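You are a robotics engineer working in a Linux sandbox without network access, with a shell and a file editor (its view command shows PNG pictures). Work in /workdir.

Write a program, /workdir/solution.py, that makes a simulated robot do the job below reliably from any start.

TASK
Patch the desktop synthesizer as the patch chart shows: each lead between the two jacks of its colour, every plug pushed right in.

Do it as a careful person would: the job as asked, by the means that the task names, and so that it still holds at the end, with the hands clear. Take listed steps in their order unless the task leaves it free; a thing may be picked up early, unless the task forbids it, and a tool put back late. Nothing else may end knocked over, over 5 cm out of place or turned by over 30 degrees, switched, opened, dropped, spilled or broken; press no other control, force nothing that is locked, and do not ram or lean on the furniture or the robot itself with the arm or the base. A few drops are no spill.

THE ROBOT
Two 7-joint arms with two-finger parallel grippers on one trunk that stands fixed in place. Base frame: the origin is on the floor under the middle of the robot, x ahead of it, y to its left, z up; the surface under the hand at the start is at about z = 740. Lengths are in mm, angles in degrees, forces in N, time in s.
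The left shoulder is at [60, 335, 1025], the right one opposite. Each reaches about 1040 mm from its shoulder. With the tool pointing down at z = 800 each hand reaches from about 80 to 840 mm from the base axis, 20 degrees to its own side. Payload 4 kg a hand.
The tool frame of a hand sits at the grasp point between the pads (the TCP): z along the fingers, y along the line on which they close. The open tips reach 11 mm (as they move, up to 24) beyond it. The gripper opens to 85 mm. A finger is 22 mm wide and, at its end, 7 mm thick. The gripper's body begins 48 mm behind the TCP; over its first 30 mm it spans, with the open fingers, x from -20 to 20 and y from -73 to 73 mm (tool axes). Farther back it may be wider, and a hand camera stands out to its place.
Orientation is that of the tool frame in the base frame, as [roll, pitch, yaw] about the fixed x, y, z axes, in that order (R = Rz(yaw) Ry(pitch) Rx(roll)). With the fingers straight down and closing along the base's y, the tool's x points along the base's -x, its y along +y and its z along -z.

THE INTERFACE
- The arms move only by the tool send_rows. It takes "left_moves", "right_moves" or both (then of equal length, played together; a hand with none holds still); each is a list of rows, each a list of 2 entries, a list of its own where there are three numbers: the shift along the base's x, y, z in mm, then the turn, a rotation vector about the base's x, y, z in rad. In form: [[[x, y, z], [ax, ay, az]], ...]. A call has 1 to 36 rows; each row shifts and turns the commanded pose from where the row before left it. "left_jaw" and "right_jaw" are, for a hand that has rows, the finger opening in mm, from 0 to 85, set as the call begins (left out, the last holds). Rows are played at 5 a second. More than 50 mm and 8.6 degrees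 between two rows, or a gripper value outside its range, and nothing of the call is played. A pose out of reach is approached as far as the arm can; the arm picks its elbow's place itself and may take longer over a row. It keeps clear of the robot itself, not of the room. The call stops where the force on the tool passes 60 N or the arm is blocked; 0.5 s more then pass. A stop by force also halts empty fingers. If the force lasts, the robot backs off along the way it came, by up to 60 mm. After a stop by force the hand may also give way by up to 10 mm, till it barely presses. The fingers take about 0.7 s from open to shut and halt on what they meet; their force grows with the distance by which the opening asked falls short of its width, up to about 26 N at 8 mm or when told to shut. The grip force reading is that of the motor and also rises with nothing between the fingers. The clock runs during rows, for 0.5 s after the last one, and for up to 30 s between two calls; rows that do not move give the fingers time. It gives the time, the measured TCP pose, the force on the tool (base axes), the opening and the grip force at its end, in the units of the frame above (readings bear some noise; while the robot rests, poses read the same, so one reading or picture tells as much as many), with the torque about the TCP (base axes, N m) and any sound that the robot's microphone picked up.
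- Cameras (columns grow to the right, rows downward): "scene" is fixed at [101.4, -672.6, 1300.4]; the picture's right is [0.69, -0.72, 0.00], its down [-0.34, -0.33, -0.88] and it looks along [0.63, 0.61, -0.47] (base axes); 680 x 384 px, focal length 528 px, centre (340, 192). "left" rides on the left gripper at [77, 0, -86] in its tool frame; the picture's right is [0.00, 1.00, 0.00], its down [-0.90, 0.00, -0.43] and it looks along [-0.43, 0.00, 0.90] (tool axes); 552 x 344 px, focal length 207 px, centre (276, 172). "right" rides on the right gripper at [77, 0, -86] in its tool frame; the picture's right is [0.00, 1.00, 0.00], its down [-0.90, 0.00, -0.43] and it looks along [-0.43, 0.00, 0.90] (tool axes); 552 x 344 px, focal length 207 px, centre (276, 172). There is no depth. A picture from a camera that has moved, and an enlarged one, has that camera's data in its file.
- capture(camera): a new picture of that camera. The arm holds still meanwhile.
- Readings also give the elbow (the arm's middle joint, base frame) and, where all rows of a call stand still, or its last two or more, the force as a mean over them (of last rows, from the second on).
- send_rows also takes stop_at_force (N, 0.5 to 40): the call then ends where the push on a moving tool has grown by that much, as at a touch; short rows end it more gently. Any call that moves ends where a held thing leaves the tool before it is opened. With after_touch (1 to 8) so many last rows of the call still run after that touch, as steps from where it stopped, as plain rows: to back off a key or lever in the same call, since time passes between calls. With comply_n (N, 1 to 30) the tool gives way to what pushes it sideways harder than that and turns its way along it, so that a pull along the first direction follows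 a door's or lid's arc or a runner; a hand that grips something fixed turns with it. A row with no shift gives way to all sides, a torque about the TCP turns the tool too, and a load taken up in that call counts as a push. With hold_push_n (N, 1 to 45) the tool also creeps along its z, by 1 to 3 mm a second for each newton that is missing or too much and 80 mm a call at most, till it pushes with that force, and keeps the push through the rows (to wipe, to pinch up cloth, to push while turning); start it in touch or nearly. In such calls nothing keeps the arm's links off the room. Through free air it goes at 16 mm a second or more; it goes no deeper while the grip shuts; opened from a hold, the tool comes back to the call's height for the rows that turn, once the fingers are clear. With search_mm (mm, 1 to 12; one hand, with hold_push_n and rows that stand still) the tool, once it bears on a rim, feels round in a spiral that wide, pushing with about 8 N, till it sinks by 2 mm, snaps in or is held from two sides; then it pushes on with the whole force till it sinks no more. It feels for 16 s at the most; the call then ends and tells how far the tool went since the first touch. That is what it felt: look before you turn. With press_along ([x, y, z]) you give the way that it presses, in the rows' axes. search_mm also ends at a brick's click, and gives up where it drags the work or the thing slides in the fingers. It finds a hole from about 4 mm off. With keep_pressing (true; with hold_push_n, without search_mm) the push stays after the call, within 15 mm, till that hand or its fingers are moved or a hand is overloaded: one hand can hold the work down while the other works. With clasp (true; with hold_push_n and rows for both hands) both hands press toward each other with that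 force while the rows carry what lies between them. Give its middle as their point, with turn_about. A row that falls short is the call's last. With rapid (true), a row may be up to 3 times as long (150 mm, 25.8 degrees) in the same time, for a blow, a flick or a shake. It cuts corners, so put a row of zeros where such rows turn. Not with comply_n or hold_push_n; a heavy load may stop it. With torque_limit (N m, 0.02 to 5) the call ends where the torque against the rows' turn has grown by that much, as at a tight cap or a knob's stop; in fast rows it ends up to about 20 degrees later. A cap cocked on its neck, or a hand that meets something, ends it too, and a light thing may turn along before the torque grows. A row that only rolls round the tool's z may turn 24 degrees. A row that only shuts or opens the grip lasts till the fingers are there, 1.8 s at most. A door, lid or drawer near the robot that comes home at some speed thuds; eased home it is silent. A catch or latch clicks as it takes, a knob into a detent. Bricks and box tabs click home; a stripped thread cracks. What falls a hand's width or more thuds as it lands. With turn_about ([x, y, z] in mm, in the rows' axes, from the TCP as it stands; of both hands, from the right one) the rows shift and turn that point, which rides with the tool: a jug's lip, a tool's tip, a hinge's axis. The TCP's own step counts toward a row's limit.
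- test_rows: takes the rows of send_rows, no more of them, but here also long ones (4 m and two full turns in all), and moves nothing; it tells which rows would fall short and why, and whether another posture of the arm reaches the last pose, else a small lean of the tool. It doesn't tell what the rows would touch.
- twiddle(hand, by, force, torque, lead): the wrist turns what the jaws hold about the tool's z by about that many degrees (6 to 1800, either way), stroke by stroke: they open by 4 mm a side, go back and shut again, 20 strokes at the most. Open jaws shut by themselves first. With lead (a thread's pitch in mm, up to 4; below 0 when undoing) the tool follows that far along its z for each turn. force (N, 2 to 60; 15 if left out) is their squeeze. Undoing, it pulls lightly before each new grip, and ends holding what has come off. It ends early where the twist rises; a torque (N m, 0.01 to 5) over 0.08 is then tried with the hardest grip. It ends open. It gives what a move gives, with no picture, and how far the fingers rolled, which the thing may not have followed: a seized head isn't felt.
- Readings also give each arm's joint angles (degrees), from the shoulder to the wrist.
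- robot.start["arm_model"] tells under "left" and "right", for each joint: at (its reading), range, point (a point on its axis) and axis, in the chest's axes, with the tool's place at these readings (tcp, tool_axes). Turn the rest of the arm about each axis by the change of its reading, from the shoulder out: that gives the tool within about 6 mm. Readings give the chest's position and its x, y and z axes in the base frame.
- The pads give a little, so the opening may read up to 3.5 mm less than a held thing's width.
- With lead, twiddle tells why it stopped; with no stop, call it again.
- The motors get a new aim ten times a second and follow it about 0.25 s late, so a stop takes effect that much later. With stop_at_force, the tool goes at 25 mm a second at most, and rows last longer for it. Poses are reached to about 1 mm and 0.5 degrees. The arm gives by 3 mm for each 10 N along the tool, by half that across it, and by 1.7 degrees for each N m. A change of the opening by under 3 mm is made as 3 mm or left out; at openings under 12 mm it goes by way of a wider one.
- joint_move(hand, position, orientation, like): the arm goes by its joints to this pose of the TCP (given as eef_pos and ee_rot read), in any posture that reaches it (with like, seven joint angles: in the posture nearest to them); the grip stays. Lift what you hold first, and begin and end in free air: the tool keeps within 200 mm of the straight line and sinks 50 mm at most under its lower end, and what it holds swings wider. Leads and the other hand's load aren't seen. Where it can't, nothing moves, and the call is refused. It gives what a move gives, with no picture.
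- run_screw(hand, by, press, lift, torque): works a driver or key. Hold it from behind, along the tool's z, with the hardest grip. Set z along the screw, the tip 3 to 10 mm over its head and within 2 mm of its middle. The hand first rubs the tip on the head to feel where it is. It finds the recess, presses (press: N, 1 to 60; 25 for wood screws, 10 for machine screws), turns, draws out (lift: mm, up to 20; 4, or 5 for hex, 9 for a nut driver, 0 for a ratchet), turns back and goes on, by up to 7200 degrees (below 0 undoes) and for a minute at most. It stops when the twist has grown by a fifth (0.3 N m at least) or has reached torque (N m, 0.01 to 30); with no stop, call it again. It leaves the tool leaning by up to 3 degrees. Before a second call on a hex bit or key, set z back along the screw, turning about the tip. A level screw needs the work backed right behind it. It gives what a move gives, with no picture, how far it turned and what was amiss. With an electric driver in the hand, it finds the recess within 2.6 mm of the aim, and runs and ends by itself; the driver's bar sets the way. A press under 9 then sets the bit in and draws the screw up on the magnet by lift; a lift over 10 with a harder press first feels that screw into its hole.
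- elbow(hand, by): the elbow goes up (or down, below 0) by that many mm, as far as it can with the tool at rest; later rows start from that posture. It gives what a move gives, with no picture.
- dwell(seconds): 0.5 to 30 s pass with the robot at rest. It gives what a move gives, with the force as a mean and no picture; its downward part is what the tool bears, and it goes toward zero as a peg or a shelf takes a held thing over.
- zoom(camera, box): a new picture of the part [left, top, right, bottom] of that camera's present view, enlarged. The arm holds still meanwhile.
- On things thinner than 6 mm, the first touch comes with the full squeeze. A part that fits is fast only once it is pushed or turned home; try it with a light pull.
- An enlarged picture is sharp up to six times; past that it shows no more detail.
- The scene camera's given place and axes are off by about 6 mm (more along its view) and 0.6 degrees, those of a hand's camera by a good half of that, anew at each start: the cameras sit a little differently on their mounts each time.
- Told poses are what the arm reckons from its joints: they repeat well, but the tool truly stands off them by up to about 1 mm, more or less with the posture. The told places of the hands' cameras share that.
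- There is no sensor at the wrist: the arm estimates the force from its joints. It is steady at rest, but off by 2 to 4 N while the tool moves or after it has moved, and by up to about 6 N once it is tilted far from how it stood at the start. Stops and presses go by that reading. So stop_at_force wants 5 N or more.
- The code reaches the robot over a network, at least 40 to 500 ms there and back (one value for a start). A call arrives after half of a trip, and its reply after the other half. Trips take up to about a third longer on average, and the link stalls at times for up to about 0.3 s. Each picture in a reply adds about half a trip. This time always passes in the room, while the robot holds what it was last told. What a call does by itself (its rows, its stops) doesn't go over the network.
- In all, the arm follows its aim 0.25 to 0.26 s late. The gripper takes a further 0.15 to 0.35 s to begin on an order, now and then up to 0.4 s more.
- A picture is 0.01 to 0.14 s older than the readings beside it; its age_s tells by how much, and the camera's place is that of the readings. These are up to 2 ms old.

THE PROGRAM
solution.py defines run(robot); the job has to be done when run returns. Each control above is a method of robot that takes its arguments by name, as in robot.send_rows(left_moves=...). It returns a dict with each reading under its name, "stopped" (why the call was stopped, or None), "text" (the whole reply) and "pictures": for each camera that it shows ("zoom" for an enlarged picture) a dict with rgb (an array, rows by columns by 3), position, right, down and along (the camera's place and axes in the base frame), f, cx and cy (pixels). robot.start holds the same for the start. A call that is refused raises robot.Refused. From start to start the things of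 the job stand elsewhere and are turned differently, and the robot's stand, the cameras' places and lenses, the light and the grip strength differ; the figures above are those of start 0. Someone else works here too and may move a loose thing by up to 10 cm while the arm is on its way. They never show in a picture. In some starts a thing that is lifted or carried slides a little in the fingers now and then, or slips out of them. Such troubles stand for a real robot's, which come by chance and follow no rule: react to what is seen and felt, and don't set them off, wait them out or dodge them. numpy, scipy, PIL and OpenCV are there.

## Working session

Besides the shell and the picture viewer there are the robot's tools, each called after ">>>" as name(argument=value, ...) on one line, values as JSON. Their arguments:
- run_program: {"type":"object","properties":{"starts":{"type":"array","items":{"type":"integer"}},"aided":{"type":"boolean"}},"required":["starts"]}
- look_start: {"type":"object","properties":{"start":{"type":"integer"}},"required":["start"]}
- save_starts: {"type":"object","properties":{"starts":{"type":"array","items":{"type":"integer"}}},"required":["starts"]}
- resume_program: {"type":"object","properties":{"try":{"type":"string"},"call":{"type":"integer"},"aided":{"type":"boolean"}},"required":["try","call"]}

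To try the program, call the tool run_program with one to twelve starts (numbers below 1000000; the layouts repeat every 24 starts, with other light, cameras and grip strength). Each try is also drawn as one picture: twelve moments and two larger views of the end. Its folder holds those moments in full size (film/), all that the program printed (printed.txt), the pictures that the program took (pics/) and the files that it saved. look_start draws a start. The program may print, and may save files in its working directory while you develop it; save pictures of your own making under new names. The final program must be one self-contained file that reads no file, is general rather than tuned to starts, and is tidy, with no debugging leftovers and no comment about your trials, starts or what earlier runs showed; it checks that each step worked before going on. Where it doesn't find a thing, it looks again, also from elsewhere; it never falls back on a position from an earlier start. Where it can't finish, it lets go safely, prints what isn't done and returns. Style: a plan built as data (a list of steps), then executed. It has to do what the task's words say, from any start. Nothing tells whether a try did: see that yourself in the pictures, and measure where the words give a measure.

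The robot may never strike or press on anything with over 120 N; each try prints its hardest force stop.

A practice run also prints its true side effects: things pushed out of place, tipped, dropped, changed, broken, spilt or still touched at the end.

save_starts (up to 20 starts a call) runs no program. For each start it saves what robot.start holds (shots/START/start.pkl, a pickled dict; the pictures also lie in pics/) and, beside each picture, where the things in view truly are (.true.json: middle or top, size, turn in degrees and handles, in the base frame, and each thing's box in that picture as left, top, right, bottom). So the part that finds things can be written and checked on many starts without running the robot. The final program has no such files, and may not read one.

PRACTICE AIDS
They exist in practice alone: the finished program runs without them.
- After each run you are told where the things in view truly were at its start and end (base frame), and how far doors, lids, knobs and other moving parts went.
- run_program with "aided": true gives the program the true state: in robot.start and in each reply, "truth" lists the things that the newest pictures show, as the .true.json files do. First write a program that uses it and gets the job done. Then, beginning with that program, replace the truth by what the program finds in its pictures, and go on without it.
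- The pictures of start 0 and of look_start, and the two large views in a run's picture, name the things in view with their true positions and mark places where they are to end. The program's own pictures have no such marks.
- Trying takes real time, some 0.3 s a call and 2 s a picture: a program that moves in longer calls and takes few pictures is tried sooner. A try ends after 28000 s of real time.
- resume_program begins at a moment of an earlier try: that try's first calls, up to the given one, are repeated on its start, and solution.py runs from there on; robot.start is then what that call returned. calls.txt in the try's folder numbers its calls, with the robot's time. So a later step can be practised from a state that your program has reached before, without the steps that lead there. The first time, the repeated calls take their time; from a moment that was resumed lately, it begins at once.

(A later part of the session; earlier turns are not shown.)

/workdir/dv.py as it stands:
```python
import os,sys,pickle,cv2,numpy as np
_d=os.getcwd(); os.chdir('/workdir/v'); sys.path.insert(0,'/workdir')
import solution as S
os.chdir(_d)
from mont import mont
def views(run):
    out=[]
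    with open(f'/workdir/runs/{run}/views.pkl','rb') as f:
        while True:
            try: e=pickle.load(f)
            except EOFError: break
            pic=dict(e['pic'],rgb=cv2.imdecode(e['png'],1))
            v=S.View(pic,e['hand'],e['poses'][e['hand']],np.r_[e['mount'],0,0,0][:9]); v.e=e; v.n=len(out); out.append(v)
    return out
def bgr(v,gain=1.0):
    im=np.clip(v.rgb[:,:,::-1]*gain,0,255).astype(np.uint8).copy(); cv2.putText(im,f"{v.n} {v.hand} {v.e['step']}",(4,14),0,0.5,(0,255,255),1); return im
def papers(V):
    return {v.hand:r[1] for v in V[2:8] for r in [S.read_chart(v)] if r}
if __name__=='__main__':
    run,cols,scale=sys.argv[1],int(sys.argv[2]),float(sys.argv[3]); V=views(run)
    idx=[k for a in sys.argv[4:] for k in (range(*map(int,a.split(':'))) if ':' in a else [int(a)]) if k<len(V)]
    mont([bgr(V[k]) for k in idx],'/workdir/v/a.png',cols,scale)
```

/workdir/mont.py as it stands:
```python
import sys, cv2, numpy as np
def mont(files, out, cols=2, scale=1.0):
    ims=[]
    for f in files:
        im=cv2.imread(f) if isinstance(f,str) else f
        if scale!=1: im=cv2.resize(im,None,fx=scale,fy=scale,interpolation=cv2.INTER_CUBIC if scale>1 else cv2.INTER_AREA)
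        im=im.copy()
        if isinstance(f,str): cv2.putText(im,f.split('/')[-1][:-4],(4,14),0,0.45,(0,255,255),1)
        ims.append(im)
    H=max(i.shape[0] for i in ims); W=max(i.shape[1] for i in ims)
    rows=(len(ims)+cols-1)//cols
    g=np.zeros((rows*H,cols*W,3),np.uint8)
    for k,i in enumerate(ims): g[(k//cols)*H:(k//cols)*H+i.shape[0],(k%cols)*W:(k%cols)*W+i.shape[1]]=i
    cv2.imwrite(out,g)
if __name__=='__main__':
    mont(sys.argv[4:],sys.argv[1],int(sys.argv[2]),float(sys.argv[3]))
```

>>> run_program(starts=[8,10,27,61], aided=true)

```text
start 8: the program ran to its end; ended at 985 s after 437 calls; force stops 0; side effects: patch green a on the floor; patch green b on the floor; patch white a on the floor; patch white b on the floor; picture: runs/026_start8/film.png
truly, at the start (base frame, mm): red synth lead middle [648.0, -126.0, 756.0]; red patch plug middle [634.0, -17.0, 760.0], turned 179.0 degrees; red patch plug middle [672.0, -18.0, 760.0], turned -3.0 degrees; blue synth lead middle [755.0, 563.0, 756.0]; blue patch plug middle [731.0, 455.0, 760.0], turned 175.0 degrees; blue patch plug middle [769.0, 454.0, 760.0], turned -1.0 degrees; yellow synth lead middle [800.0, -132.0, 756.0]; yellow patch plug middle [786.0, -24.0, 760.0], turned 179.0 degrees; yellow patch plug middle [824.0, -25.0, 760.0], turned -3.0 degrees; green synth lead middle [603.0, 569.0, 756.0]; green patch plug middle [579.0, 462.0, 760.0], turned 175.0 degrees; green patch plug middle [617.0, 460.0, 760.0], turned 0.0 degrees; orange synth lead middle [831.0, 559.0, 756.0]; orange patch plug middle [807.0, 452.0, 760.0], turned 176.0 degrees; orange patch plug middle [845.0, 450.0, 760.0], turned -1.0 degrees; purple synth lead middle [724.0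, -129.0, 756.0]
truly, at the end (base frame, mm): red synth lead middle [699.0, 229.0, 826.0]; red patch plug middle [687.0, 166.0, 809.0], turned 22.0 degrees; red patch plug middle [645.0, 308.0, 809.0], turned -173.0 degrees; blue synth lead middle [845.0, 842.0, 744.0]; blue patch plug middle [992.0, 904.0, 696.0], turned 36.0 degrees; blue patch plug middle [684.0, 802.0, 747.0], turned 56.0 degrees; yellow synth lead middle [720.0, 319.0, 838.0]; yellow patch plug middle [693.0, 307.0, 809.0], turned 40.0 degrees; yellow patch plug middle [647.0, 344.0, 809.0], turned -167.0 degrees; green synth lead middle [375.0, 402.0, 2.0]; green patch plug middle [514.0, 289.0, 6.0], turned 53.0 degrees; green patch plug middle [301.0, 566.0, 6.0], turned 24.0 degrees; orange synth lead middle [459.0, 672.0, 606.0]; orange patch plug middle [465.0, 680.0, 416.0], turned 30.0 degrees; orange patch plug middle [533.0, 642.0, 750.0], turned 74.0 degrees; purple synth lead middle [706.0, 127.0, 827.0]
Setback: a hand did not get where it was sent
Setback: a hand did not get where it was sent
Setback: a hand did not get where it was sent
Setback: a hand did not get where it was sent
Setback: a hand did not get where it was sent
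Setback: a hand did not get where it was sent
Setback: the blue plug is no longer where it was seen
Setback: the pink plug is no longer where it was seen
Setback: the green plug is no longer where it was seen
Setback: the white plug is no longer where it was seen
Setback: the green lead was not found
Setback: the green lead was not found
Setback: the green lead was not found
Setback: the green lead was not found
Setback: the green lead was not found
Setback: the white plug is no longer where it was seen
Setback: the white plug is no longer where it was seen
Setback: the white plug is no longer where it was seen
Setback: the white plug is no longer where it was seen
Setback: the white plug is no longer where it was seen
Setback: the blue lead was not found
Setback: the blue lead was not found
Setback: the blue lead was not found
Setback: the blue lead was not found
Setback: the blue lead was not found
Setback: a hand did not get where it was sent
Setback: a pink plug is not in the fingers
Setback: a pink plug is not in the fingers
Setback: a pink plug is not in the fingers
Not done: green, white, orange, blue, pink

start 10: the program ran to its end; ended at 802 s after 351 calls; force stops 0; side effects: none; picture: runs/026_start10/film.png
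truly, at the start (base frame, mm): red synth lead middle [658.0, -226.0, 756.0]; red patch plug middle [638.0, -118.0, 760.0], turned -178.0 degrees; red patch plug middle [676.0, -118.0, 760.0], turned 0.0 degrees; blue synth lead middle [726.0, 467.0, 756.0]; blue patch plug middle [709.0, 359.0, 760.0], turned 178.0 degrees; blue patch plug middle [747.0, 359.0, 760.0], turned 2.0 degrees; yellow synth lead middle [810.0, -224.0, 756.0]; yellow patch plug middle [790.0, -116.0, 760.0], turned -178.0 degrees; yellow patch plug middle [828.0, -116.0, 760.0], turned 0.0 degrees; green synth lead middle [574.0, 465.0, 756.0]; green patch plug middle [557.0, 357.0, 760.0], turned 178.0 degrees; green patch plug middle [595.0, 357.0, 760.0], turned 3.0 degrees; orange synth lead middle [802.0, 468.0, 756.0]; orange patch plug middle [785.0, 360.0, 760.0], turned 179.0 degrees; orange patch plug middle [823.0, 360.0, 760.0], turned 3.0 degrees; purple synth lead middle [734.0, -225.0, 756.0]
truly, at the end (base frame, mm): red synth lead middle [689.0, 131.0, 836.0]; red patch plug middle [680.0, 68.0, 810.0], turned 27.0 degrees; red patch plug middle [631.0, 207.0, 809.0], turned -176.0 degrees; blue synth lead middle [702.0, 55.0, 830.0]; blue patch plug middle [633.0, 67.0, 809.0], turned -39.0 degrees; blue patch plug middle [682.0, -2.0, 809.0], turned 177.0 degrees; yellow synth lead middle [703.0, 216.0, 832.0]; yellow patch plug middle [679.0, 208.0, 809.0], turned 18.0 degrees; yellow patch plug middle [631.0, 242.0, 809.0], turned -157.0 degrees; green synth lead middle [700.0, 229.0, 849.0]; green patch plug middle [630.0, 277.0, 809.0], turned -19.0 degrees; green patch plug middle [680.0, 138.0, 809.0], turned 155.0 degrees; orange synth lead middle [693.0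, 110.0, 814.0]; orange patch plug middle [632.0, 137.0, 809.0], turned -28.0 degrees; orange patch plug middle [681.0, 33.0, 809.0], turned -176.0 degrees; purple synth lead middle [700.0, 40.0, 830.0]
Setback: a red plug is not in the fingers
All leads are patched.

start 27: the program ran to its end; ended at 895 s after 398 calls; force stops 0; side effects: none; picture: runs/026_start27/film.png
truly, at the start (base frame, mm): red synth lead middle [644.0, -259.0, 756.0]; red patch plug middle [626.0, -150.0, 760.0], turned -179.0 degrees; red patch plug middle [664.0, -150.0, 760.0], turned -1.0 degrees; blue synth lead middle [724.0, 434.0, 756.0]; blue patch plug middle [705.0, 325.0, 760.0], turned 177.0 degrees; blue patch plug middle [742.0, 325.0, 760.0], turned 1.0 degrees; yellow synth lead middle [796.0, -259.0, 756.0]; yellow patch plug middle [778.0, -151.0, 760.0], turned -179.0 degrees; yellow patch plug middle [816.0, -151.0, 760.0], turned -1.0 degrees; green synth lead middle [572.0, 434.0, 756.0]; green patch plug middle [553.0, 326.0, 760.0], turned 177.0 degrees; green patch plug middle [590.0, 326.0, 760.0], turned 2.0 degrees; orange synth lead middle [800.0, 433.0, 756.0]; orange patch plug middle [781.0, 325.0, 760.0], turned 178.0 degrees; orange patch plug middle [818.0, 325.0, 760.0], turned 2.0 degrees; purple synth lead middle [720.0, -259.0, 756.0]
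truly, at the end (base frame, mm): red synth lead middle [696.0, 101.0, 853.0]; red patch plug middle [672.0, 35.0, 812.0], turned -2.0 degrees; red patch plug middle [625.0, 175.0, 809.0], turned -132.0 degrees; blue synth lead middle [686.0, 27.0, 827.0]; blue patch plug middle [624.0, 35.0, 809.0], turned -38.0 degrees; blue patch plug middle [672.0, -35.0, 809.0], turned 176.0 degrees; yellow synth lead middle [696.0, 183.0, 831.0]; yellow patch plug middle [672.0, 175.0, 809.0], turned 19.0 degrees; yellow patch plug middle [625.0, 210.0, 809.0], turned -155.0 degrees; green synth lead middle [690.0, 195.0, 831.0]; green patch plug middle [625.0, 245.0, 809.0], turned -20.0 degrees; green patch plug middle [672.0, 105.0, 809.0], turned 159.0 degrees; orange synth lead middle [682.0, 77.0, 814.0]; orange patch plug middle [624.0, 105.0, 809.0], turned -18.0 degrees; orange patch plug middle [672.0, 0.0, 809.0], turned -176.0 degrees; purple synth lead middle [698.0, -5.0, 827.0]
All leads are patched.

start 61: the program ran to its end; ended at 706 s after 325 calls; force stops 0; side effects: none; picture: runs/026_start61/film.png
truly, at the start (base frame, mm): red synth lead middle [663.0, -334.0, 756.0]; red patch plug middle [642.0, -226.0, 760.0], turned -178.0 degrees; red patch plug middle [680.0, -226.0, 760.0], turned 0.0 degrees; blue synth lead middle [727.0, 360.0, 756.0]; blue patch plug middle [710.0, 251.0, 760.0], turned 179.0 degrees; blue patch plug middle [748.0, 252.0, 760.0], turned 2.0 degrees; yellow synth lead middle [815.0, -332.0, 756.0]; yellow patch plug middle [794.0, -224.0, 760.0], turned -178.0 degrees; yellow patch plug middle [832.0, -223.0, 760.0], turned 0.0 degrees; green synth lead middle [575.0, 357.0, 756.0]; green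 patch plug middle [558.0, 249.0, 760.0], turned 178.0 degrees; green patch plug middle [596.0, 249.0, 760.0], turned 3.0 degrees; orange synth lead middle [803.0, 361.0, 756.0]; orange patch plug middle [786.0, 252.0, 760.0], turned 179.0 degrees; orange patch plug middle [824.0, 253.0, 760.0], turned 3.0 degrees; purple synth lead middle [739.0, -333.0, 756.0]
truly, at the end (base frame, mm): red synth lead middle [696.0, 25.0, 835.0]; red patch plug middle [684.0, -39.0, 811.0], turned -4.0 degrees; red patch plug middle [634.0, 99.0, 809.0], turned -177.0 degrees; blue synth lead middle [702.0, -52.0, 828.0]; blue patch plug middle [636.0, -41.0, 809.0], turned -23.0 degrees; blue patch plug middle [685.0, -110.0, 809.0], turned 178.0 degrees; yellow synth lead middle [694.0, 90.0, 830.0]; yellow patch plug middle [682.0, 100.0, 812.0], turned 17.0 degrees; yellow patch plug middle [633.0, 134.0, 809.0], turned -179.0 degrees; green synth lead middle [700.0, 121.0, 849.0]; green patch plug middle [632.0, 169.0, 809.0], turned -21.0 degrees; green patch plug middle [683.0, 30.0, 809.0], turned 177.0 degrees; orange synth lead middle [696.0, 1.0, 815.0]; orange patch plug middle [634.0, 29.0, 809.0], turned -25.0 degrees; orange patch plug middle [684.0, -75.0, 809.0], turned -175.0 degrees; purple synth lead middle [701.0, -73.0, 827.0]
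All leads are patched.
```

```bash
cd /workdir && for r in runs/026_*; do echo $r; grep -h SUMMARY $r/log.txt; grep -n SETBACK $r/log.txt | head -8; done; sed -n 1,110p runs/026_start8/log.txt | cut -c1-260
```

```text
runs/026_start10
SUMMARY  yel 8 px 10 px 10 pS 15  yer 6 px 13 px 13 pS 18  orl 9 px 11 px 11 pS 16  orr 1 s 10 pS 15  pul 9 px 9 px 10 px 10  pur 10 pS 16  bll 11 pS 16  blr 1 s 8 px 8 px 8 px 12  rel 9 px 10 px 10 pS 14  rer 1 s 8 px 9 px 9 px 13  pir 1 s 9 pS 14  pil 10 pS 15  whr 7 pS 16  whl 1 s 8 px 8 px 8 pS 15  grl 11 px 12 px 12 pS 17  grr 1 s 7 pS 14  press 16 pS 10  press 5 pS 17  press 18 pS 13 real 2069
569:SETBACK a red plug is not in the fingers
runs/026_start27
SUMMARY  orl 8 pS 13  orr 8 pS 13  yel -1 s 8 pS 13  yer 9 pS 16  bll 10 pS 15  blr 0 s 8 pS 13  pul -1 s 7 px 7 px 7 pS 13  pur 11 pS 16  pir 8 pS 13  pil 10 pS 15  rel -1 s 8 px 8 px 8 pS 13  rer 2 s 7 px 9 px 11 px 12  grl 10 pS 16  grr 0 s 6 pS 13  whr 10 pS 16  whl -1 s 6 px 11 px 12 pS 12  press 16 px 8 px 9 px 9  press 16 px 10 px 10 px 10  press 16 px 10 px 10 px 10  press 16 px 11 px 12 px 12  press 16 px 11 px 11 pS 11 real 2383
runs/026_start61
SUMMARY  yel 8 pS 13  yer 0 s 9 pS 15  orl 10 pS 15  orr 1 s 9 pS 14  pul -1 s 9 px 9 px 8 pS 14 CAUGHT 154  pur 2 s 10 pS 17  bll 11 pS 17  blr 0 s 10 pS 15  rel 0 s 8 px 8 px 8 pS 13  rer 0 s 9 px 11 px 11 px 14  pir 0 s 8 px 9 px 9 pS 14  pil 11 pS 19  whr 3 s 12 pS 17  whl 8 pS 14  grl 11 pS 17  grr -1 s 8 pS 13  press 16 pS 15 real 1881
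runs/026_start8
SUMMARY  yel 8 pS 13  yer 10 pS! 16 CAUGHT 138  pul 8 pS 14  pur 10 pS 18  rel 7 pS 13  rer 9 pS 15 CAUGHT -33  pir 1 s 8 pS 13  pil 6 px 6 px 6 px 7 real 5061
52:SETBACK a hand did not get where it was sent
58:SETBACK a hand did not get where it was sent
63:SETBACK a hand did not get where it was sent
69:SETBACK a hand did not get where it was sent
75:SETBACK a hand did not get where it was sent
81:SETBACK a hand did not get where it was sent
151:SETBACK the blue plug is no longer where it was seen
213:SETBACK the pink plug is no longer where it was seen
===== find_synth
call 0
  unwind t 9.2 l [500.4, 330.0, 1079.9] [179.8, 15.0, 179.8] F [-2.1, -1.2, -0.7] w 85.3 q [-56, 38, -98, 93, 48, 82, 137]
   t 11.1 l [559.5, 259.2, 1019.7] [-179.8, 15.0, -180.0] F [0.0, -0.6, -0.3] w 85.3 q [-36, 43, -84, 90, 54, 76, 128]
   t 11.1 r [559.9, -139.8, 1019.5] [-179.8, 14.7, 179.9] F [-0.2, -0.7, -0.7] w 85.3 q [6, 25, -28, 84, 22, 62, 141]
  pic 0 left real 12
  pic 1 right real 13
===== read_the_chart
call 4
   t 16.3 l [637.0, 351.7, 1100.2] [-179.7, 45.0, 170.7] F [-2.0, 0.8, 1.7] w 85.3 q [-62, 45, -97, 100, 72, 50, 139]
   t 16.3 r [619.4, 91.7, 1100.6] [179.8, 45.5, -170.1] F [0.2, -3.0, -1.7] w 85.3 q [37, 31, -19, 73, 52, 50, 114]
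  pic 2 left real 20
  pic 3 right real 22
chart [{'green': [0, 14], 'yellow': [1, 12], 'red': [2, 16], 'white': [3, 10], 'orange': [4, 17], 'purple': [5, 19], 'blue': [6, 18], 'pink': [9, 13]}, {'green': [0, 14], 'yellow': [1, 12], 'red': [2, 16], 'white': [3, 10], 'orange': [4, 17], 'purple': [5, 19]
===== measure_jacks
call 7
   t 20.2 l [645.4, 330.4, 899.8] [-179.9, 11.8, 179.7] F [-0.1, -0.7, -0.3] w 85.3 q [-34, 59, -74, 82, 64, 72, 138]
   t 20.2 r [629.2, 111.5, 900.1] [179.9, 11.7, -179.9] F [-0.6, -0.4, -0.6] w 85.3 q [34, 61, -26, 38, 32, 77, 129]
  pic 4 left real 25
  pic 5 right real 26
   t 23.3 l [614.4, 322.7, 895.5] [-180.0, 35.3, 154.9] F [-1.8, -0.8, 1.0] w 85.3 q [-55, 61, -82, 111, 86, 43, 143]
   t 23.3 r [600.4, 122.6, 894.9] [-179.7, 35.3, -154.6] F [0.4, -1.0, -2.3] w 85.3 q [34, 44, -18, 84, 54, 29, 118]
  pic 6 left real 30
  pic 7 right real 31
   t 28.6 l [671.0, 409.8, 930.5] [-179.8, -30.0, -74.9] F [-1.3, 0.5, -2.7] w 85.3 q [-45, 65, -70, 59, 30, 76, 71]
   t 28.6 r [645.5, 28.6, 930.6] [-179.7, -30.3, 74.4] F [1.4, -2.2, -0.7] w 85.3 q [9, 47, -24, 68, -8, 48, 56]
  pic 8 left real 36
  pic 9 right real 37
   t 32.1 l [701.2, 561.9, 929.2] [179.8, -35.1, -72.0] F [-0.8, 0.5, -1.4] w 85.3 q [-39, 76, -69, 14, 31, 102, 92]
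   t 32.1 r [652.9, -125.3, 930.3] [179.7, -34.9, 72.2] F [0.7, -0.5, -2.0] w 85.3 q [-13, 44, -31, 81, -14, 45, 74]
  pic 10 left real 40
  pic 11 right real 41
adjust [13, 13, 14, 14, 11, 12] 4 [ 0.36 -0.24  2.59  0.48  0.19 -0.32 -0.17  0.01] [702.06 217.93 800.04  -2.63   2.55  -1.52  -0.91  -0.03  -0.13  -0.28  -0.44   0.01  -0.77  -0.19   1.09  -6.55  -0.17  -0.34   0.42   0.44  -0.01   0.77] 0.4377853894780741
===== find_leads
call 19
   t 36.6 l [699.6, 563.3, 930.5] [179.8, -35.1, -72.0] F [-0.8, 0.2, -1.4] w 85.3 q [-40, 76, -69, 14, 31, 102, 92]
   t 36.6 r [665.7, -126.1, 929.0] [179.7, -34.9, 72.2] F [1.2, -1.2, -2.9] w 85.3 q [-13, 46, -30, 78, -14, 46, 74]
  pic 12 left real 49
  pic 13 right real 55
lying {'green': [(array([617., 461., 760.]), 0.76), (array([579., 463., 760.]), 0.75)], 'yellow': [(array([786., -26., 760.]), 0.74), (array([824., -28., 760.]), 0.73)], 'red': [(array([613., 383., 760.]), 0.6), (array([672., -21., 760.]), 0.81), (array([634.,
   t 48.2 l [540.3, 400.5, 1021.2] [-179.9, 25.2, 179.9] F [-0.1, -0.5, 0.4] w 85.3 q [-66, 43, -95, 104, 60, 63, 138]
   t 48.2 r [540.1, -139.2, 1019.4] [-179.8, 25.1, -179.9] F [0.3, -3.2, -0.3] w 85.3 q [0, 20, -38, 98, 35, 50, 126]
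===== pick orange
call 23
   t 56.7 l [799.9, 425.8, 846.4] [179.9, -25.0, 73.7] F [-0.7, -0.7, 0.3] w 30.0 q [6, 69, 17, 30, 8, 75, -76]
  pic 14 left real 74
pick orange left (True, 65) Plug(centre=array([807.54, 452.77, 760.04]), axis=array([-0.03, -1.  ,  0.  ]), score=0.7792229080200195) [Plug(centre=array([808.38, 453.01, 760.04]), axis=array([-0.06, -1.  ,  0.  ]), score=0.7746213470057826)]
   t 59.7 l [807.8, 448.4, 781.6] [179.9, -25.0, 71.6] F [0.7, -0.8, -1.3] w 30.0 q [4, 73, 17, 33, 8, 67, -75]
   t 62.3 l [734.1, 407.8, 1202.3] [179.6, -55.1, 72.3] F [1.6, -1.9, 0.5] w 11.1 q [24, 48, 34, 30, 28, 90, -71]
   t 71.2 l [581.9, 260.9, 1305.0] [-168.1, 32.4, 155.9] F [-1.0, 1.2, 0.5] w 11.1 q [-39, 39, -104, 47, 43, 96, 175]
   t 73.0 l [582.7, 243.9, 1311.5] [-177.8, 34.8, 139.6] F [-2.3, 1.4, -0.3] w 11.1 q [-22, 53, -144, 48, 90, 118, 175]
SETBACK a hand did not get where it was sent
   t 74.4 r [540.0, -138.3, 1019.2] [-179.8, 25.0, 179.9] F [2.4, -1.2, -1.5] w 85.3 q [0, 20, -38, 98, 35, 50, 126]
===== catch orange
call 31
   t 75.7 l [581.0, 240.5, 1312.5] [-178.3, 35.3, 138.8] F [-1.2, 1.3, 0.6] w 10.7 q [-22, 53, -144, 49, 89, 117, 175]
   !! None ['left hand out of reach, approached as far as the arm can: row 3 (row 3: joint 6, 7 at its end (1 is at the shoulder); short by 3.0 mm and 1.0 degrees)']
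SETBACK a hand did not get where it was sent
   t 77.1 r [539.1, -139.4, 1019.1] [179.8, 24.7, -179.7] F [0.9, -1.9, 0.0] w 85.3 q [-1, 20, -38, 98, 34, 50, 128]
===== catch orange
call 33
   t 79.0 l [579.3, 238.2, 1312.2] [-179.4, 35.7, 137.1] F [-2.1, 0.3, 0.2] w 10.7 q [-22, 53, -145, 50, 89, 117, 176]
SETBACK a hand did not get where it was sent
   t 80.4 r [540.0, -139.1, 1020.3] [-179.8, 25.1, 179.9] F [1.2, -1.4, -0.4] w 85.3 q [0, 20, -38, 98, 35, 50, 126]
===== catch orange
call 35
   t 81.5 l [579.3, 238.4, 1312.2] [-179.5, 35.7, 137.1] F [-2.2, 0.4, 0.1] w 10.7 q [-22, 53, -145, 50, 89, 117, 176]
   !! None ['left hand out of reach, approached as far as the arm can: row 2 (row 2: joint 6, 7 at its end (1 is at the shoulder); short by 4.0 mm and 1.0 degrees)']
SETBACK a hand did not get where it was sent
   t 82.9 r [539.7, -139.3, 1018.5] [179.8, 25.3, 179.8] F [0.1, -2.9, -2.9] w 85.3 q [0, 19, -38, 99, 35, 49, 126]
===== catch orange
call 37
   t 84.2 l [580.1, 237.5, 1312.2] [-179.5, 35.7, 137.1] F [-2.7, 0.2, 0.8] w 10.7 q [-22, 53, -144, 50, 89, 117, 176]
   !! None ['left hand out of reach, approached as far as the arm can: row 3 (row 3: joint 6, 7 at its end (1 is at the shoulder); short by 4.0 mm and 1.0 degrees)']
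SETBACK a hand did not get where it was sent
   t 85.6 r [540.1, -139.0, 1018.9] [-179.8, 25.0, -180.0] F [1.1, -0.6, -1.3] w 85.3 q [0, 20, -38, 98, 35, 50, 126]
===== catch orange
call 39
   t 87.0 l [579.4, 237.6, 1313.0] [-179.8, 35.7, 137.3] F [-1.1, 0.1, -0.4] w 10.7 q [-22, 53, -144, 50, 89, 117, 175]
   !! None ['left hand out of reach, approached as far as the arm can: row 3 (row 3: joint 6, 7 at its end (1 is at the shoulder); short by 3.0 mm and 1.0 degrees)']
SETBACK a hand did not get where it was sent
   t 88.3 r [539.3, -138.9, 1018.9] [179.8, 24.7, -179.7] F [1.5, -1.6, -0.5] w 85.3 q [0, 20, -38, 98, 34, 50, 128]
   t 95.1 l [676.6, 520.1, 830.7] [180.0, 35.1, -179.9] F [-1.1, -0.1, 1.9] w 10.7 q [-60, 94, -103, 98, 113, 75, 143]
   t 96.4 l [676.6, 520.1, 831.1] [180.0, 35.1, -179.9] F [-1.0, -0.1, 1.8] w 19.5 q [-60, 94, -103, 98, 113, 75, 143]
   t 102.2 l [636.4, 520.1, 951.3] [180.0, 35.1, -179.9] F [-2.2, -0.9, -0.4] w 19.5 q [-63, 82, -113, 99, 100, 83, 143]
   !! None ['heard: thud, thud']
   t 104.2 l [539.6, 400.6, 1020.8] [179.7, 25.0, 179.6] F [0.4, -0.9, 0.7] w 19.5 q [-56, 67, -119, 105, 81, 96, 125]
===== pick yellow
call 45
   t 110.5 r [778.4, -88.1, 822.3] [180.0, -54.7, 83.5] F [1.4, -2.3, -1.6] w 29.6 q [-12, 80, -42, 40, -15, 62, 95]
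  pic 15 right real 328
pick yellow right (False, 35.0) Plug(centre=array([786.32, -25.78, 760.04]), axis=array([0.06, 1.  , 0.  ]), score=0.7410833098491032) [Plug(centre=array([786.1 , -25.23, 760.04]), axis=array([0.04, 1.  , 0.  ]), score=0.7550355905294417)]
   t 113.5 r [783.3, -42.6, 776.2] [-179.8, -55.3, 84.4] F [2.1, -0.4, 1.1] w 29.6 q [-6, 86, -42, 33, -15, 61, 96]
   t 116.6 r [698.5, 6.5, 1193.7] [-179.9, -55.0, 84.6] F [2.1, -1.4, -1.8] w 11.5 q [-1, 52, -41, 29, -17, 81, 64]
   t 123.9 r [510.7, 59.3, 1215.7] [179.9, 35.1, -135.8] F [2.0, -1.7, -1.7] w 11.5 q [3, 23, -60, 67, 29, 66, 166]
===== catch yellow
call 51
   t 126.7 l [522.8, 212.1, 1050.1] [-179.8, 35.1, 118.1] F [-0.9, 2.2, -0.1] w 45.6 q [-40, 78, -130, 100, 73, 91, 172]
  pic 16 left real 544
  pic 17 right real 548
hanging yellow Plug(centre=array([574.04,  73.18, 927.53]), axis=array([-0.03,  0.02, -1.  ]), score=0.8442807235320409) off [  1.98 -44.75  -2.51]
  pic 18 left real 561
  pic 19 right real 564
hanging yellow Plug(centre=array([574.03,  73.22, 927.54]), axis=array([-0.03,  0.02, -1.  ]), score=0.8445844225088756) off [  1.97 -44.71  -2.5 ]
   t 136.2 l [569.3, 83.4, 947.0] [-179.8, 35.0, 118.2] F [-1.8, 1.2, -0.6] w 45.6 q [-25, 85, -115, 101, 89, 80, 164]
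   t 137.8 l [568.8, 83.2, 946.7] [179.8, 34.9, 118.1] F [-1.3, 0.4, -0.4] w 11.1 q [-25, 85, -116, 101, 90, 80, 164]
===== make_ready yellow
call 60
   t 140.5 l [636.1, 301.7, 1025.6] [-179.9, 25.1, 154.6] F [-1.2, 0.2, 0.5] w 11.1 q [-38, 72, -117, 86, 84, 94, 153]
   t 140.5 r [627.5, 141.4, 1024.2] [179.9, 25.2, -154.9] F [0.3, -1.5, -1.1] w 11.5 q [29, 50, -40, 47, 44, 69, 145]
```

View /workdir/runs/026_start27/film.png

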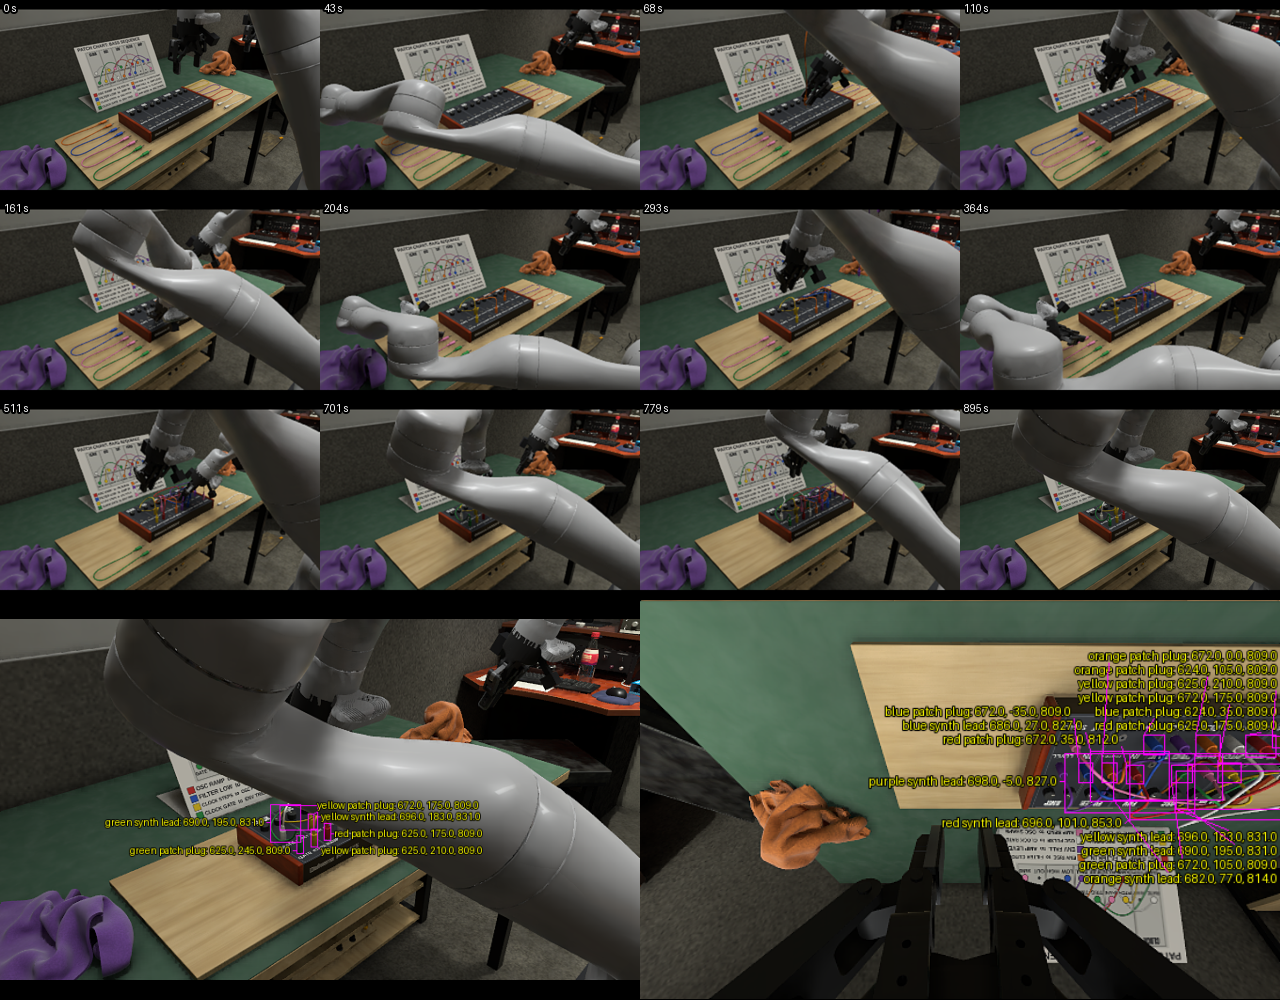

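```bash
cd /workdir && awk '/===== plug_in red/,/===== pick/' runs/026_start27/log.txt | cut -c1-170 | sed 's/ q \[.*//' | head -70; awk '/===== press/,/===== inspect/' runs/026_start27/log.txt | cut -c1-170 | sed 's/ q \[.*//' | head -40
```

```text
===== plug_in red 2
call 205
   t 474.1 l [614.2, 180.8, 854.0] [180.0, 36.7, 159.8] F [0.5, -0.6, 2.2] w 10.8
   t 474.1 r [655.5, -2.0, 966.0] [179.6, 34.8, -159.9] F [-0.6, -0.1, -1.9] w 10.8
  pic 66 left real 1108
   t 477.0 l [614.6, 180.6, 845.6] [179.8, 37.0, 159.7] F [1.1, -0.2, 2.0] w 10.8
   !! stopped in row 8 (left hand): the force on the tool changed by as much as was asked; the commanded pose now lies on the row's line, as far along as the tool got ["s
SAY  rel -1
   t 482.6 l [609.9, 180.4, 836.6] [179.8, 37.8, 159.9] F [1.1, -0.6, 2.5] w 10.8
   !! stopped in row 6 (left hand): it sank and bears again, or is held from two sides; the commanded pose is now the measured one ['the left tool went since the first to
SAY s 8
   t 484.7 l [609.6, 180.5, 836.5] [179.7, 38.3, 159.8] F [2.5, -0.6, 3.8] w 10.8
   !! stopped in row 7 (left hand): the force on the tool changed by as much as was asked; the commanded pose now lies on the row's line, as far along as the tool got ["s
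SAY px 8
   t 487.0 l [609.4, 180.5, 836.5] [179.5, 38.8, 159.5] F [2.1, -1.1, 5.9] w 10.8
   !! stopped in row 7 (left hand): the force on the tool changed by as much as was asked; the commanded pose now lies on the row's line, as far along as the tool got ["s
SAY px 8
   t 490.1 l [610.7, 180.3, 830.9] [179.4, 38.7, 159.3] F [2.1, -1.5, 2.0] w 10.8
   !! stopped in row 11 (left hand): the force on the tool changed by as much as was asked; the commanded pose now lies on the row's line, as far along as the tool got ['
SAY pS 13
   t 491.4 l [609.7, 180.4, 831.1] [180.0, 37.7, 160.0] F [0.7, -0.5, 1.4] w 19.6
   t 497.3 l [569.0, 195.4, 950.4] [179.9, 37.8, 160.0] F [1.3, -0.8, 1.5] w 19.6
   t 499.4 l [540.5, 323.5, 1020.5] [179.7, 24.9, 179.7] F [-0.3, -0.5, 1.3] w 19.6
===== plug_in red 16
call 215
   t 502.2 r [655.1, 28.3, 853.7] [-179.8, 35.0, -160.1] F [0.5, 1.0, 0.4] w 10.8
  pic 67 right real 1208
   t 506.0 r [657.1, 29.0, 841.2] [179.6, 35.4, -159.9] F [2.1, 1.1, 2.0] w 10.8
   !! stopped in row 13 (right hand): the force on the tool changed by as much as was asked; the commanded pose now lies on the row's line, as far along as the tool got [
SAY  rer 2
   t 510.7 r [657.8, 29.5, 836.4] [179.7, 34.6, -159.8] F [1.2, 0.1, 0.4] w 10.8
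   !! stopped in row 6 (right hand): it sank and bears again, or is held from two sides; the commanded pose is now the measured one ['the right tool went since the first 
SAY s 7
   t 513.6 r [657.0, 28.8, 834.5] [179.5, 35.4, -159.9] F [0.8, -0.1, 0.8] w 10.8
   !! stopped in row 11 (right hand): the force on the tool changed by as much as was asked; the commanded pose now lies on the row's line, as far along as the tool got [
SAY px 9
   t 516.6 r [656.1, 28.2, 832.0] [178.9, 36.3, -160.3] F [3.0, 0.2, -0.1] w 10.8
   !! stopped in row 11 (right hand): the force on the tool changed by as much as was asked; the commanded pose now lies on the row's line, as far along as the tool got [
SAY px 11
   t 519.5 r [656.8, 28.5, 831.2] [178.8, 36.9, -160.3] F [2.9, 0.6, 0.5] w 10.8
   !! stopped in row 11 (right hand): the force on the tool changed by as much as was asked; the commanded pose now lies on the row's line, as far along as the tool got [
SAY px 12
   t 520.9 r [657.1, 27.8, 832.8] [179.1, 36.6, -160.2] F [2.7, -0.1, 1.6] w 20.0
   t 526.8 r [616.9, 12.9, 950.7] [179.3, 36.7, -160.0] F [-1.1, 1.4, -2.3] w 20.4
   t 529.2 r [540.1, -218.9, 1019.1] [179.7, 25.0, 179.9] F [-0.8, 0.0, -1.5] w 20.4
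===== pick green
===== press red 16
call 303
   t 710.8 r [626.5, 17.8, 882.2] [-179.8, 35.0, -160.0] F [-0.3, 0.8, -2.0] w 23.9
   t 714.0 r [655.2, 29.8, 836.1] [179.9, 35.1, -160.0] F [-1.2, -0.4, 4.8] w 23.9
   t 715.5 r [654.7, 29.6, 835.6] [179.7, 35.0, -160.0] F [-1.6, 0.3, 4.2] w 10.8
SAY  press 16
   t 718.1 r [654.7, 29.3, 835.1] [179.9, 35.6, -159.7] F [-0.1, 0.7, 0.4] w 10.8
   !! stopped in row 9 (right hand): the force on the tool changed by as much as was asked; the commanded pose now lies on the row's line, as far along as the tool got ["
SAY px 8
   t 720.9 r [653.6, 28.9, 834.3] [179.8, 36.9, -159.8] F [0.4, 0.0, 0.6] w 10.8
   !! stopped in row 10 (right hand): the force on the tool changed by as much as was asked; the commanded pose now lies on the row's line, as far along as the tool got [
SAY px 9
   t 723.7 r [654.6, 28.9, 834.3] [179.6, 37.6, -160.1] F [1.1, -0.5, 0.7] w 10.8
   !! stopped in row 10 (right hand): the force on the tool changed by as much as was asked; the commanded pose now lies on the row's line, as far along as the tool got [
SAY px 9
   t 725.1 r [653.4, 29.0, 834.5] [179.8, 37.0, -159.9] F [1.0, 0.0, 1.7] w 19.2
   t 731.1 r [613.9, 14.2, 952.8] [179.8, 37.1, -160.0] F [-0.3, 0.3, -2.0] w 19.6
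   t 733.5 r [540.0, -218.5, 1019.6] [180.0, 25.1, -179.5] F [0.8, 1.1, -1.2] w 19.6
===== inspect
===== press red 16
call 322
   t 748.3 r [625.9, 18.9, 881.6] [179.8, 35.1, -160.3] F [-0.7, 1.9, -2.4] w 23.7
   t 751.5 r [655.5, 27.6, 834.0] [-179.9, 34.7, -160.1] F [-1.0, 2.0, 2.0] w 23.7
   t 752.8 r [655.7, 28.6, 833.7] [-179.7, 35.0, -159.8] F [0.2, 3.2, 1.7] w 10.8
SAY  press 16
   t 755.6 r [655.6, 28.2, 833.3] [-179.9, 35.3, -159.8] F [0.9, 2.3, 2.0] w 10.8
   !! stopped in row 10 (right hand): the force on the tool changed by as much as was asked; the commanded pose now lies on the row's line, as far along as the tool got [
SAY px 10
   t 758.4 r [654.8, 27.8, 832.6] [179.8, 36.6, -159.9] F [1.4, 2.9, -0.1] w 10.8
   !! stopped in row 10 (right hand): the force on the tool changed by as much as was asked; the commanded pose now lies on the row's line, as far along as the tool got [
SAY px 10
   t 761.2 r [655.3, 28.4, 832.8] [179.9, 37.6, -159.8] F [1.7, 2.8, 0.8] w 10.8
   !! stopped in row 10 (right hand): the force on the tool changed by as much as was asked; the commanded pose now lies on the row's line, as far along as the tool got [
SAY px 10
   t 762.5 r [654.5, 27.7, 832.3] [-180.0, 37.0, -159.7] F [0.8, 1.5, -0.2] w 19.6
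   t 768.4 r [615.6, 13.3, 951.7] [-180.0, 37.1, -159.7] F [0.6, 0.6, -2.7] w 19.6
   t 770.8 r [539.2, -218.6, 1018.5] [179.7, 24.7, -180.0] F [-0.4, -0.3, -1.1] w 19.6
===== inspect
===== press red 16
call 341
```

```bash
cd /workdir && grep -n "pic \|=====" runs/026_start27/log.txt | awk -F: '{print $2}' | tr '\n' ' ' | sed 's/ real [0-9]*//g; s/=====/\n/g' | tail -22; python3 dv.py 026_start27 3 1.0 67 88:94 
```

```text
 plug_in red 16   pic 67 right 
 pick green   pic 68 left 
 catch green   pic 69 left   pic 70 right   pic 71 left   pic 72 right 
 make_ready green   pic 73 left   pic 74 right 
 plug_in green 0   pic 75 left 
 plug_in green 14   pic 76 right 
 pick white   pic 77 right 
 catch white   pic 78 left   pic 79 right   pic 80 left   pic 81 right 
 make_ready white   pic 82 left   pic 83 right 
 plug_in white 3   pic 84 right 
 plug_in white 10   pic 85 left 
 inspect   pic 86 left   pic 87 right   pic 88 left   pic 89 right   pic 90 left   pic 91 right 
 press red 16 
 inspect   pic 92 left   pic 93 right   pic 94 left   pic 95 right   pic 96 left   pic 97 right 
 press red 16 
 inspect   pic 98 left   pic 99 right   pic 100 left   pic 101 right   pic 102 left   pic 103 right 
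 press red 16 
 inspect   pic 104 left   pic 105 right   pic 106 left   pic 107 right   pic 108 left   pic 109 right 
 press red 16 
 inspect   pic 110 left   pic 111 right   pic 112 left   pic 113 right   pic 114 left   pic 115 right 
 press red 16 
 inspect   pic 116 left   pic 117 right   pic 118 left   pic 119 right   pic 120 left   pic 121 right 
```

View /workdir/v/a.png

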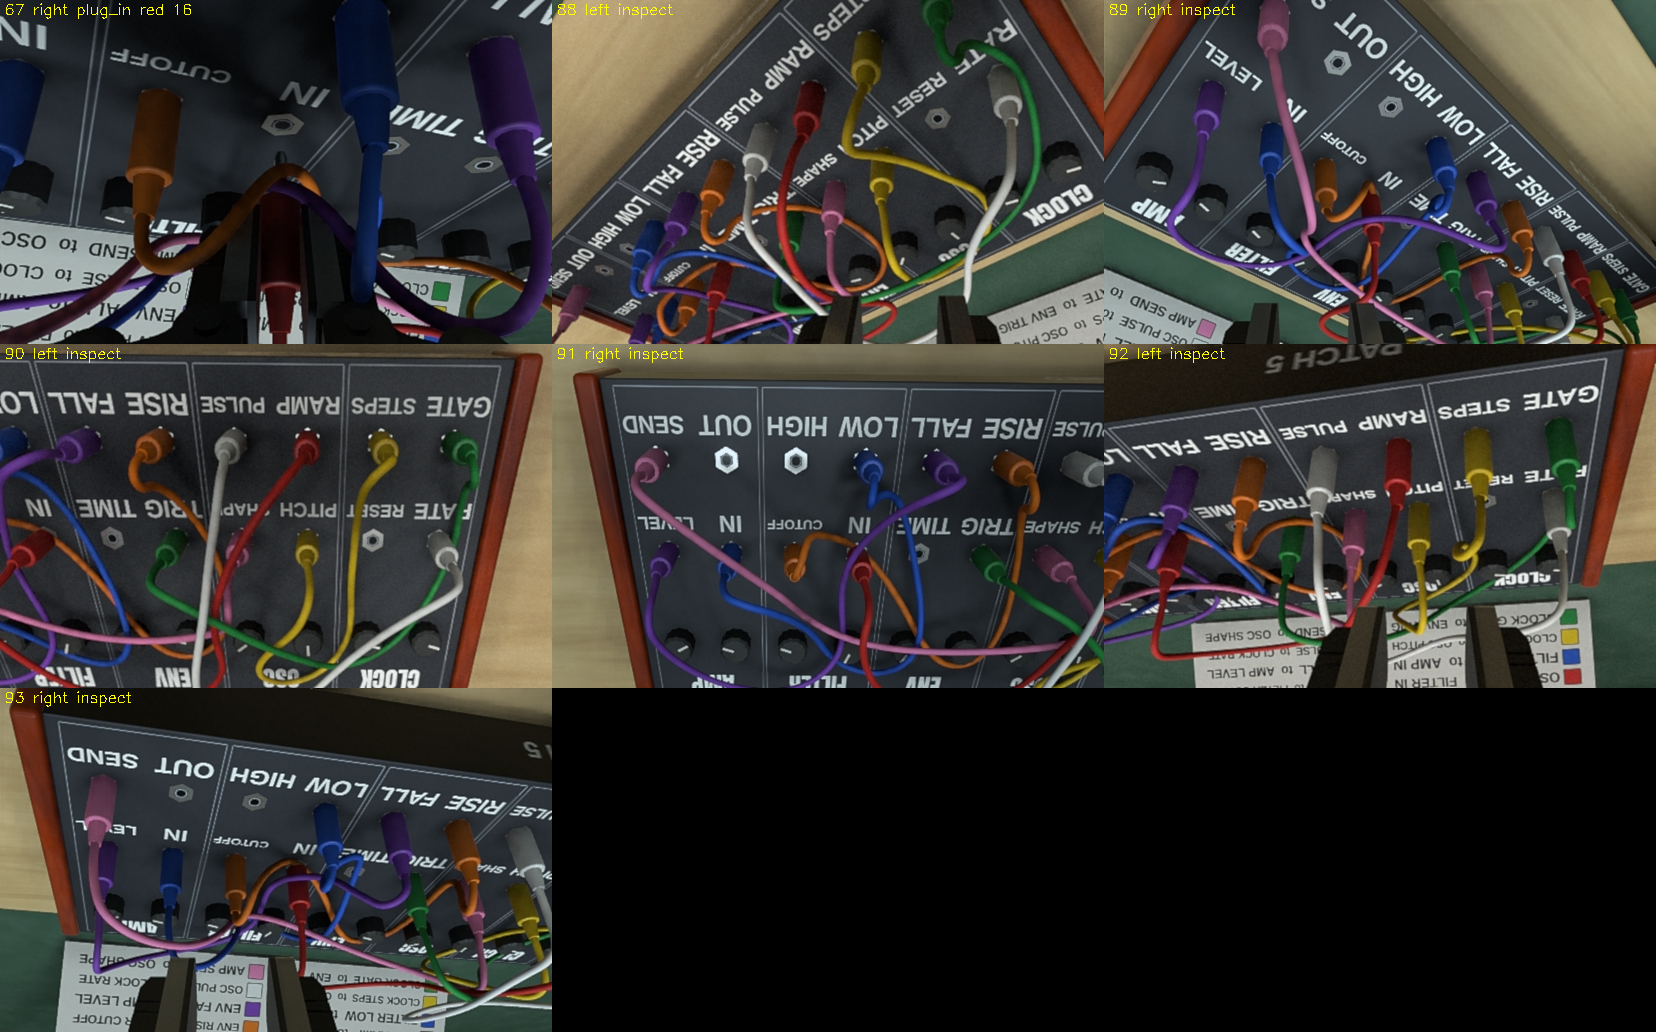

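```bash
cd /workdir && cat > t22.py <<'E'
import sys,re
from dv import *
run=sys.argv[1]; V=views(run)
L=[v for v in V if v.e['step'].startswith('plug_in')]
if len(sys.argv)>2: L=[v for v in L if v.e['step'].split()[-1] in sys.argv[2:]]
mont([bgr(v,1.4) for v in L],'/workdir/v/a.png',4,0.75)
E
python3 t22.py 026_start61; cp v/a.png v/b.png; python3 t22.py 026_start10
```

```text
(no output)
```

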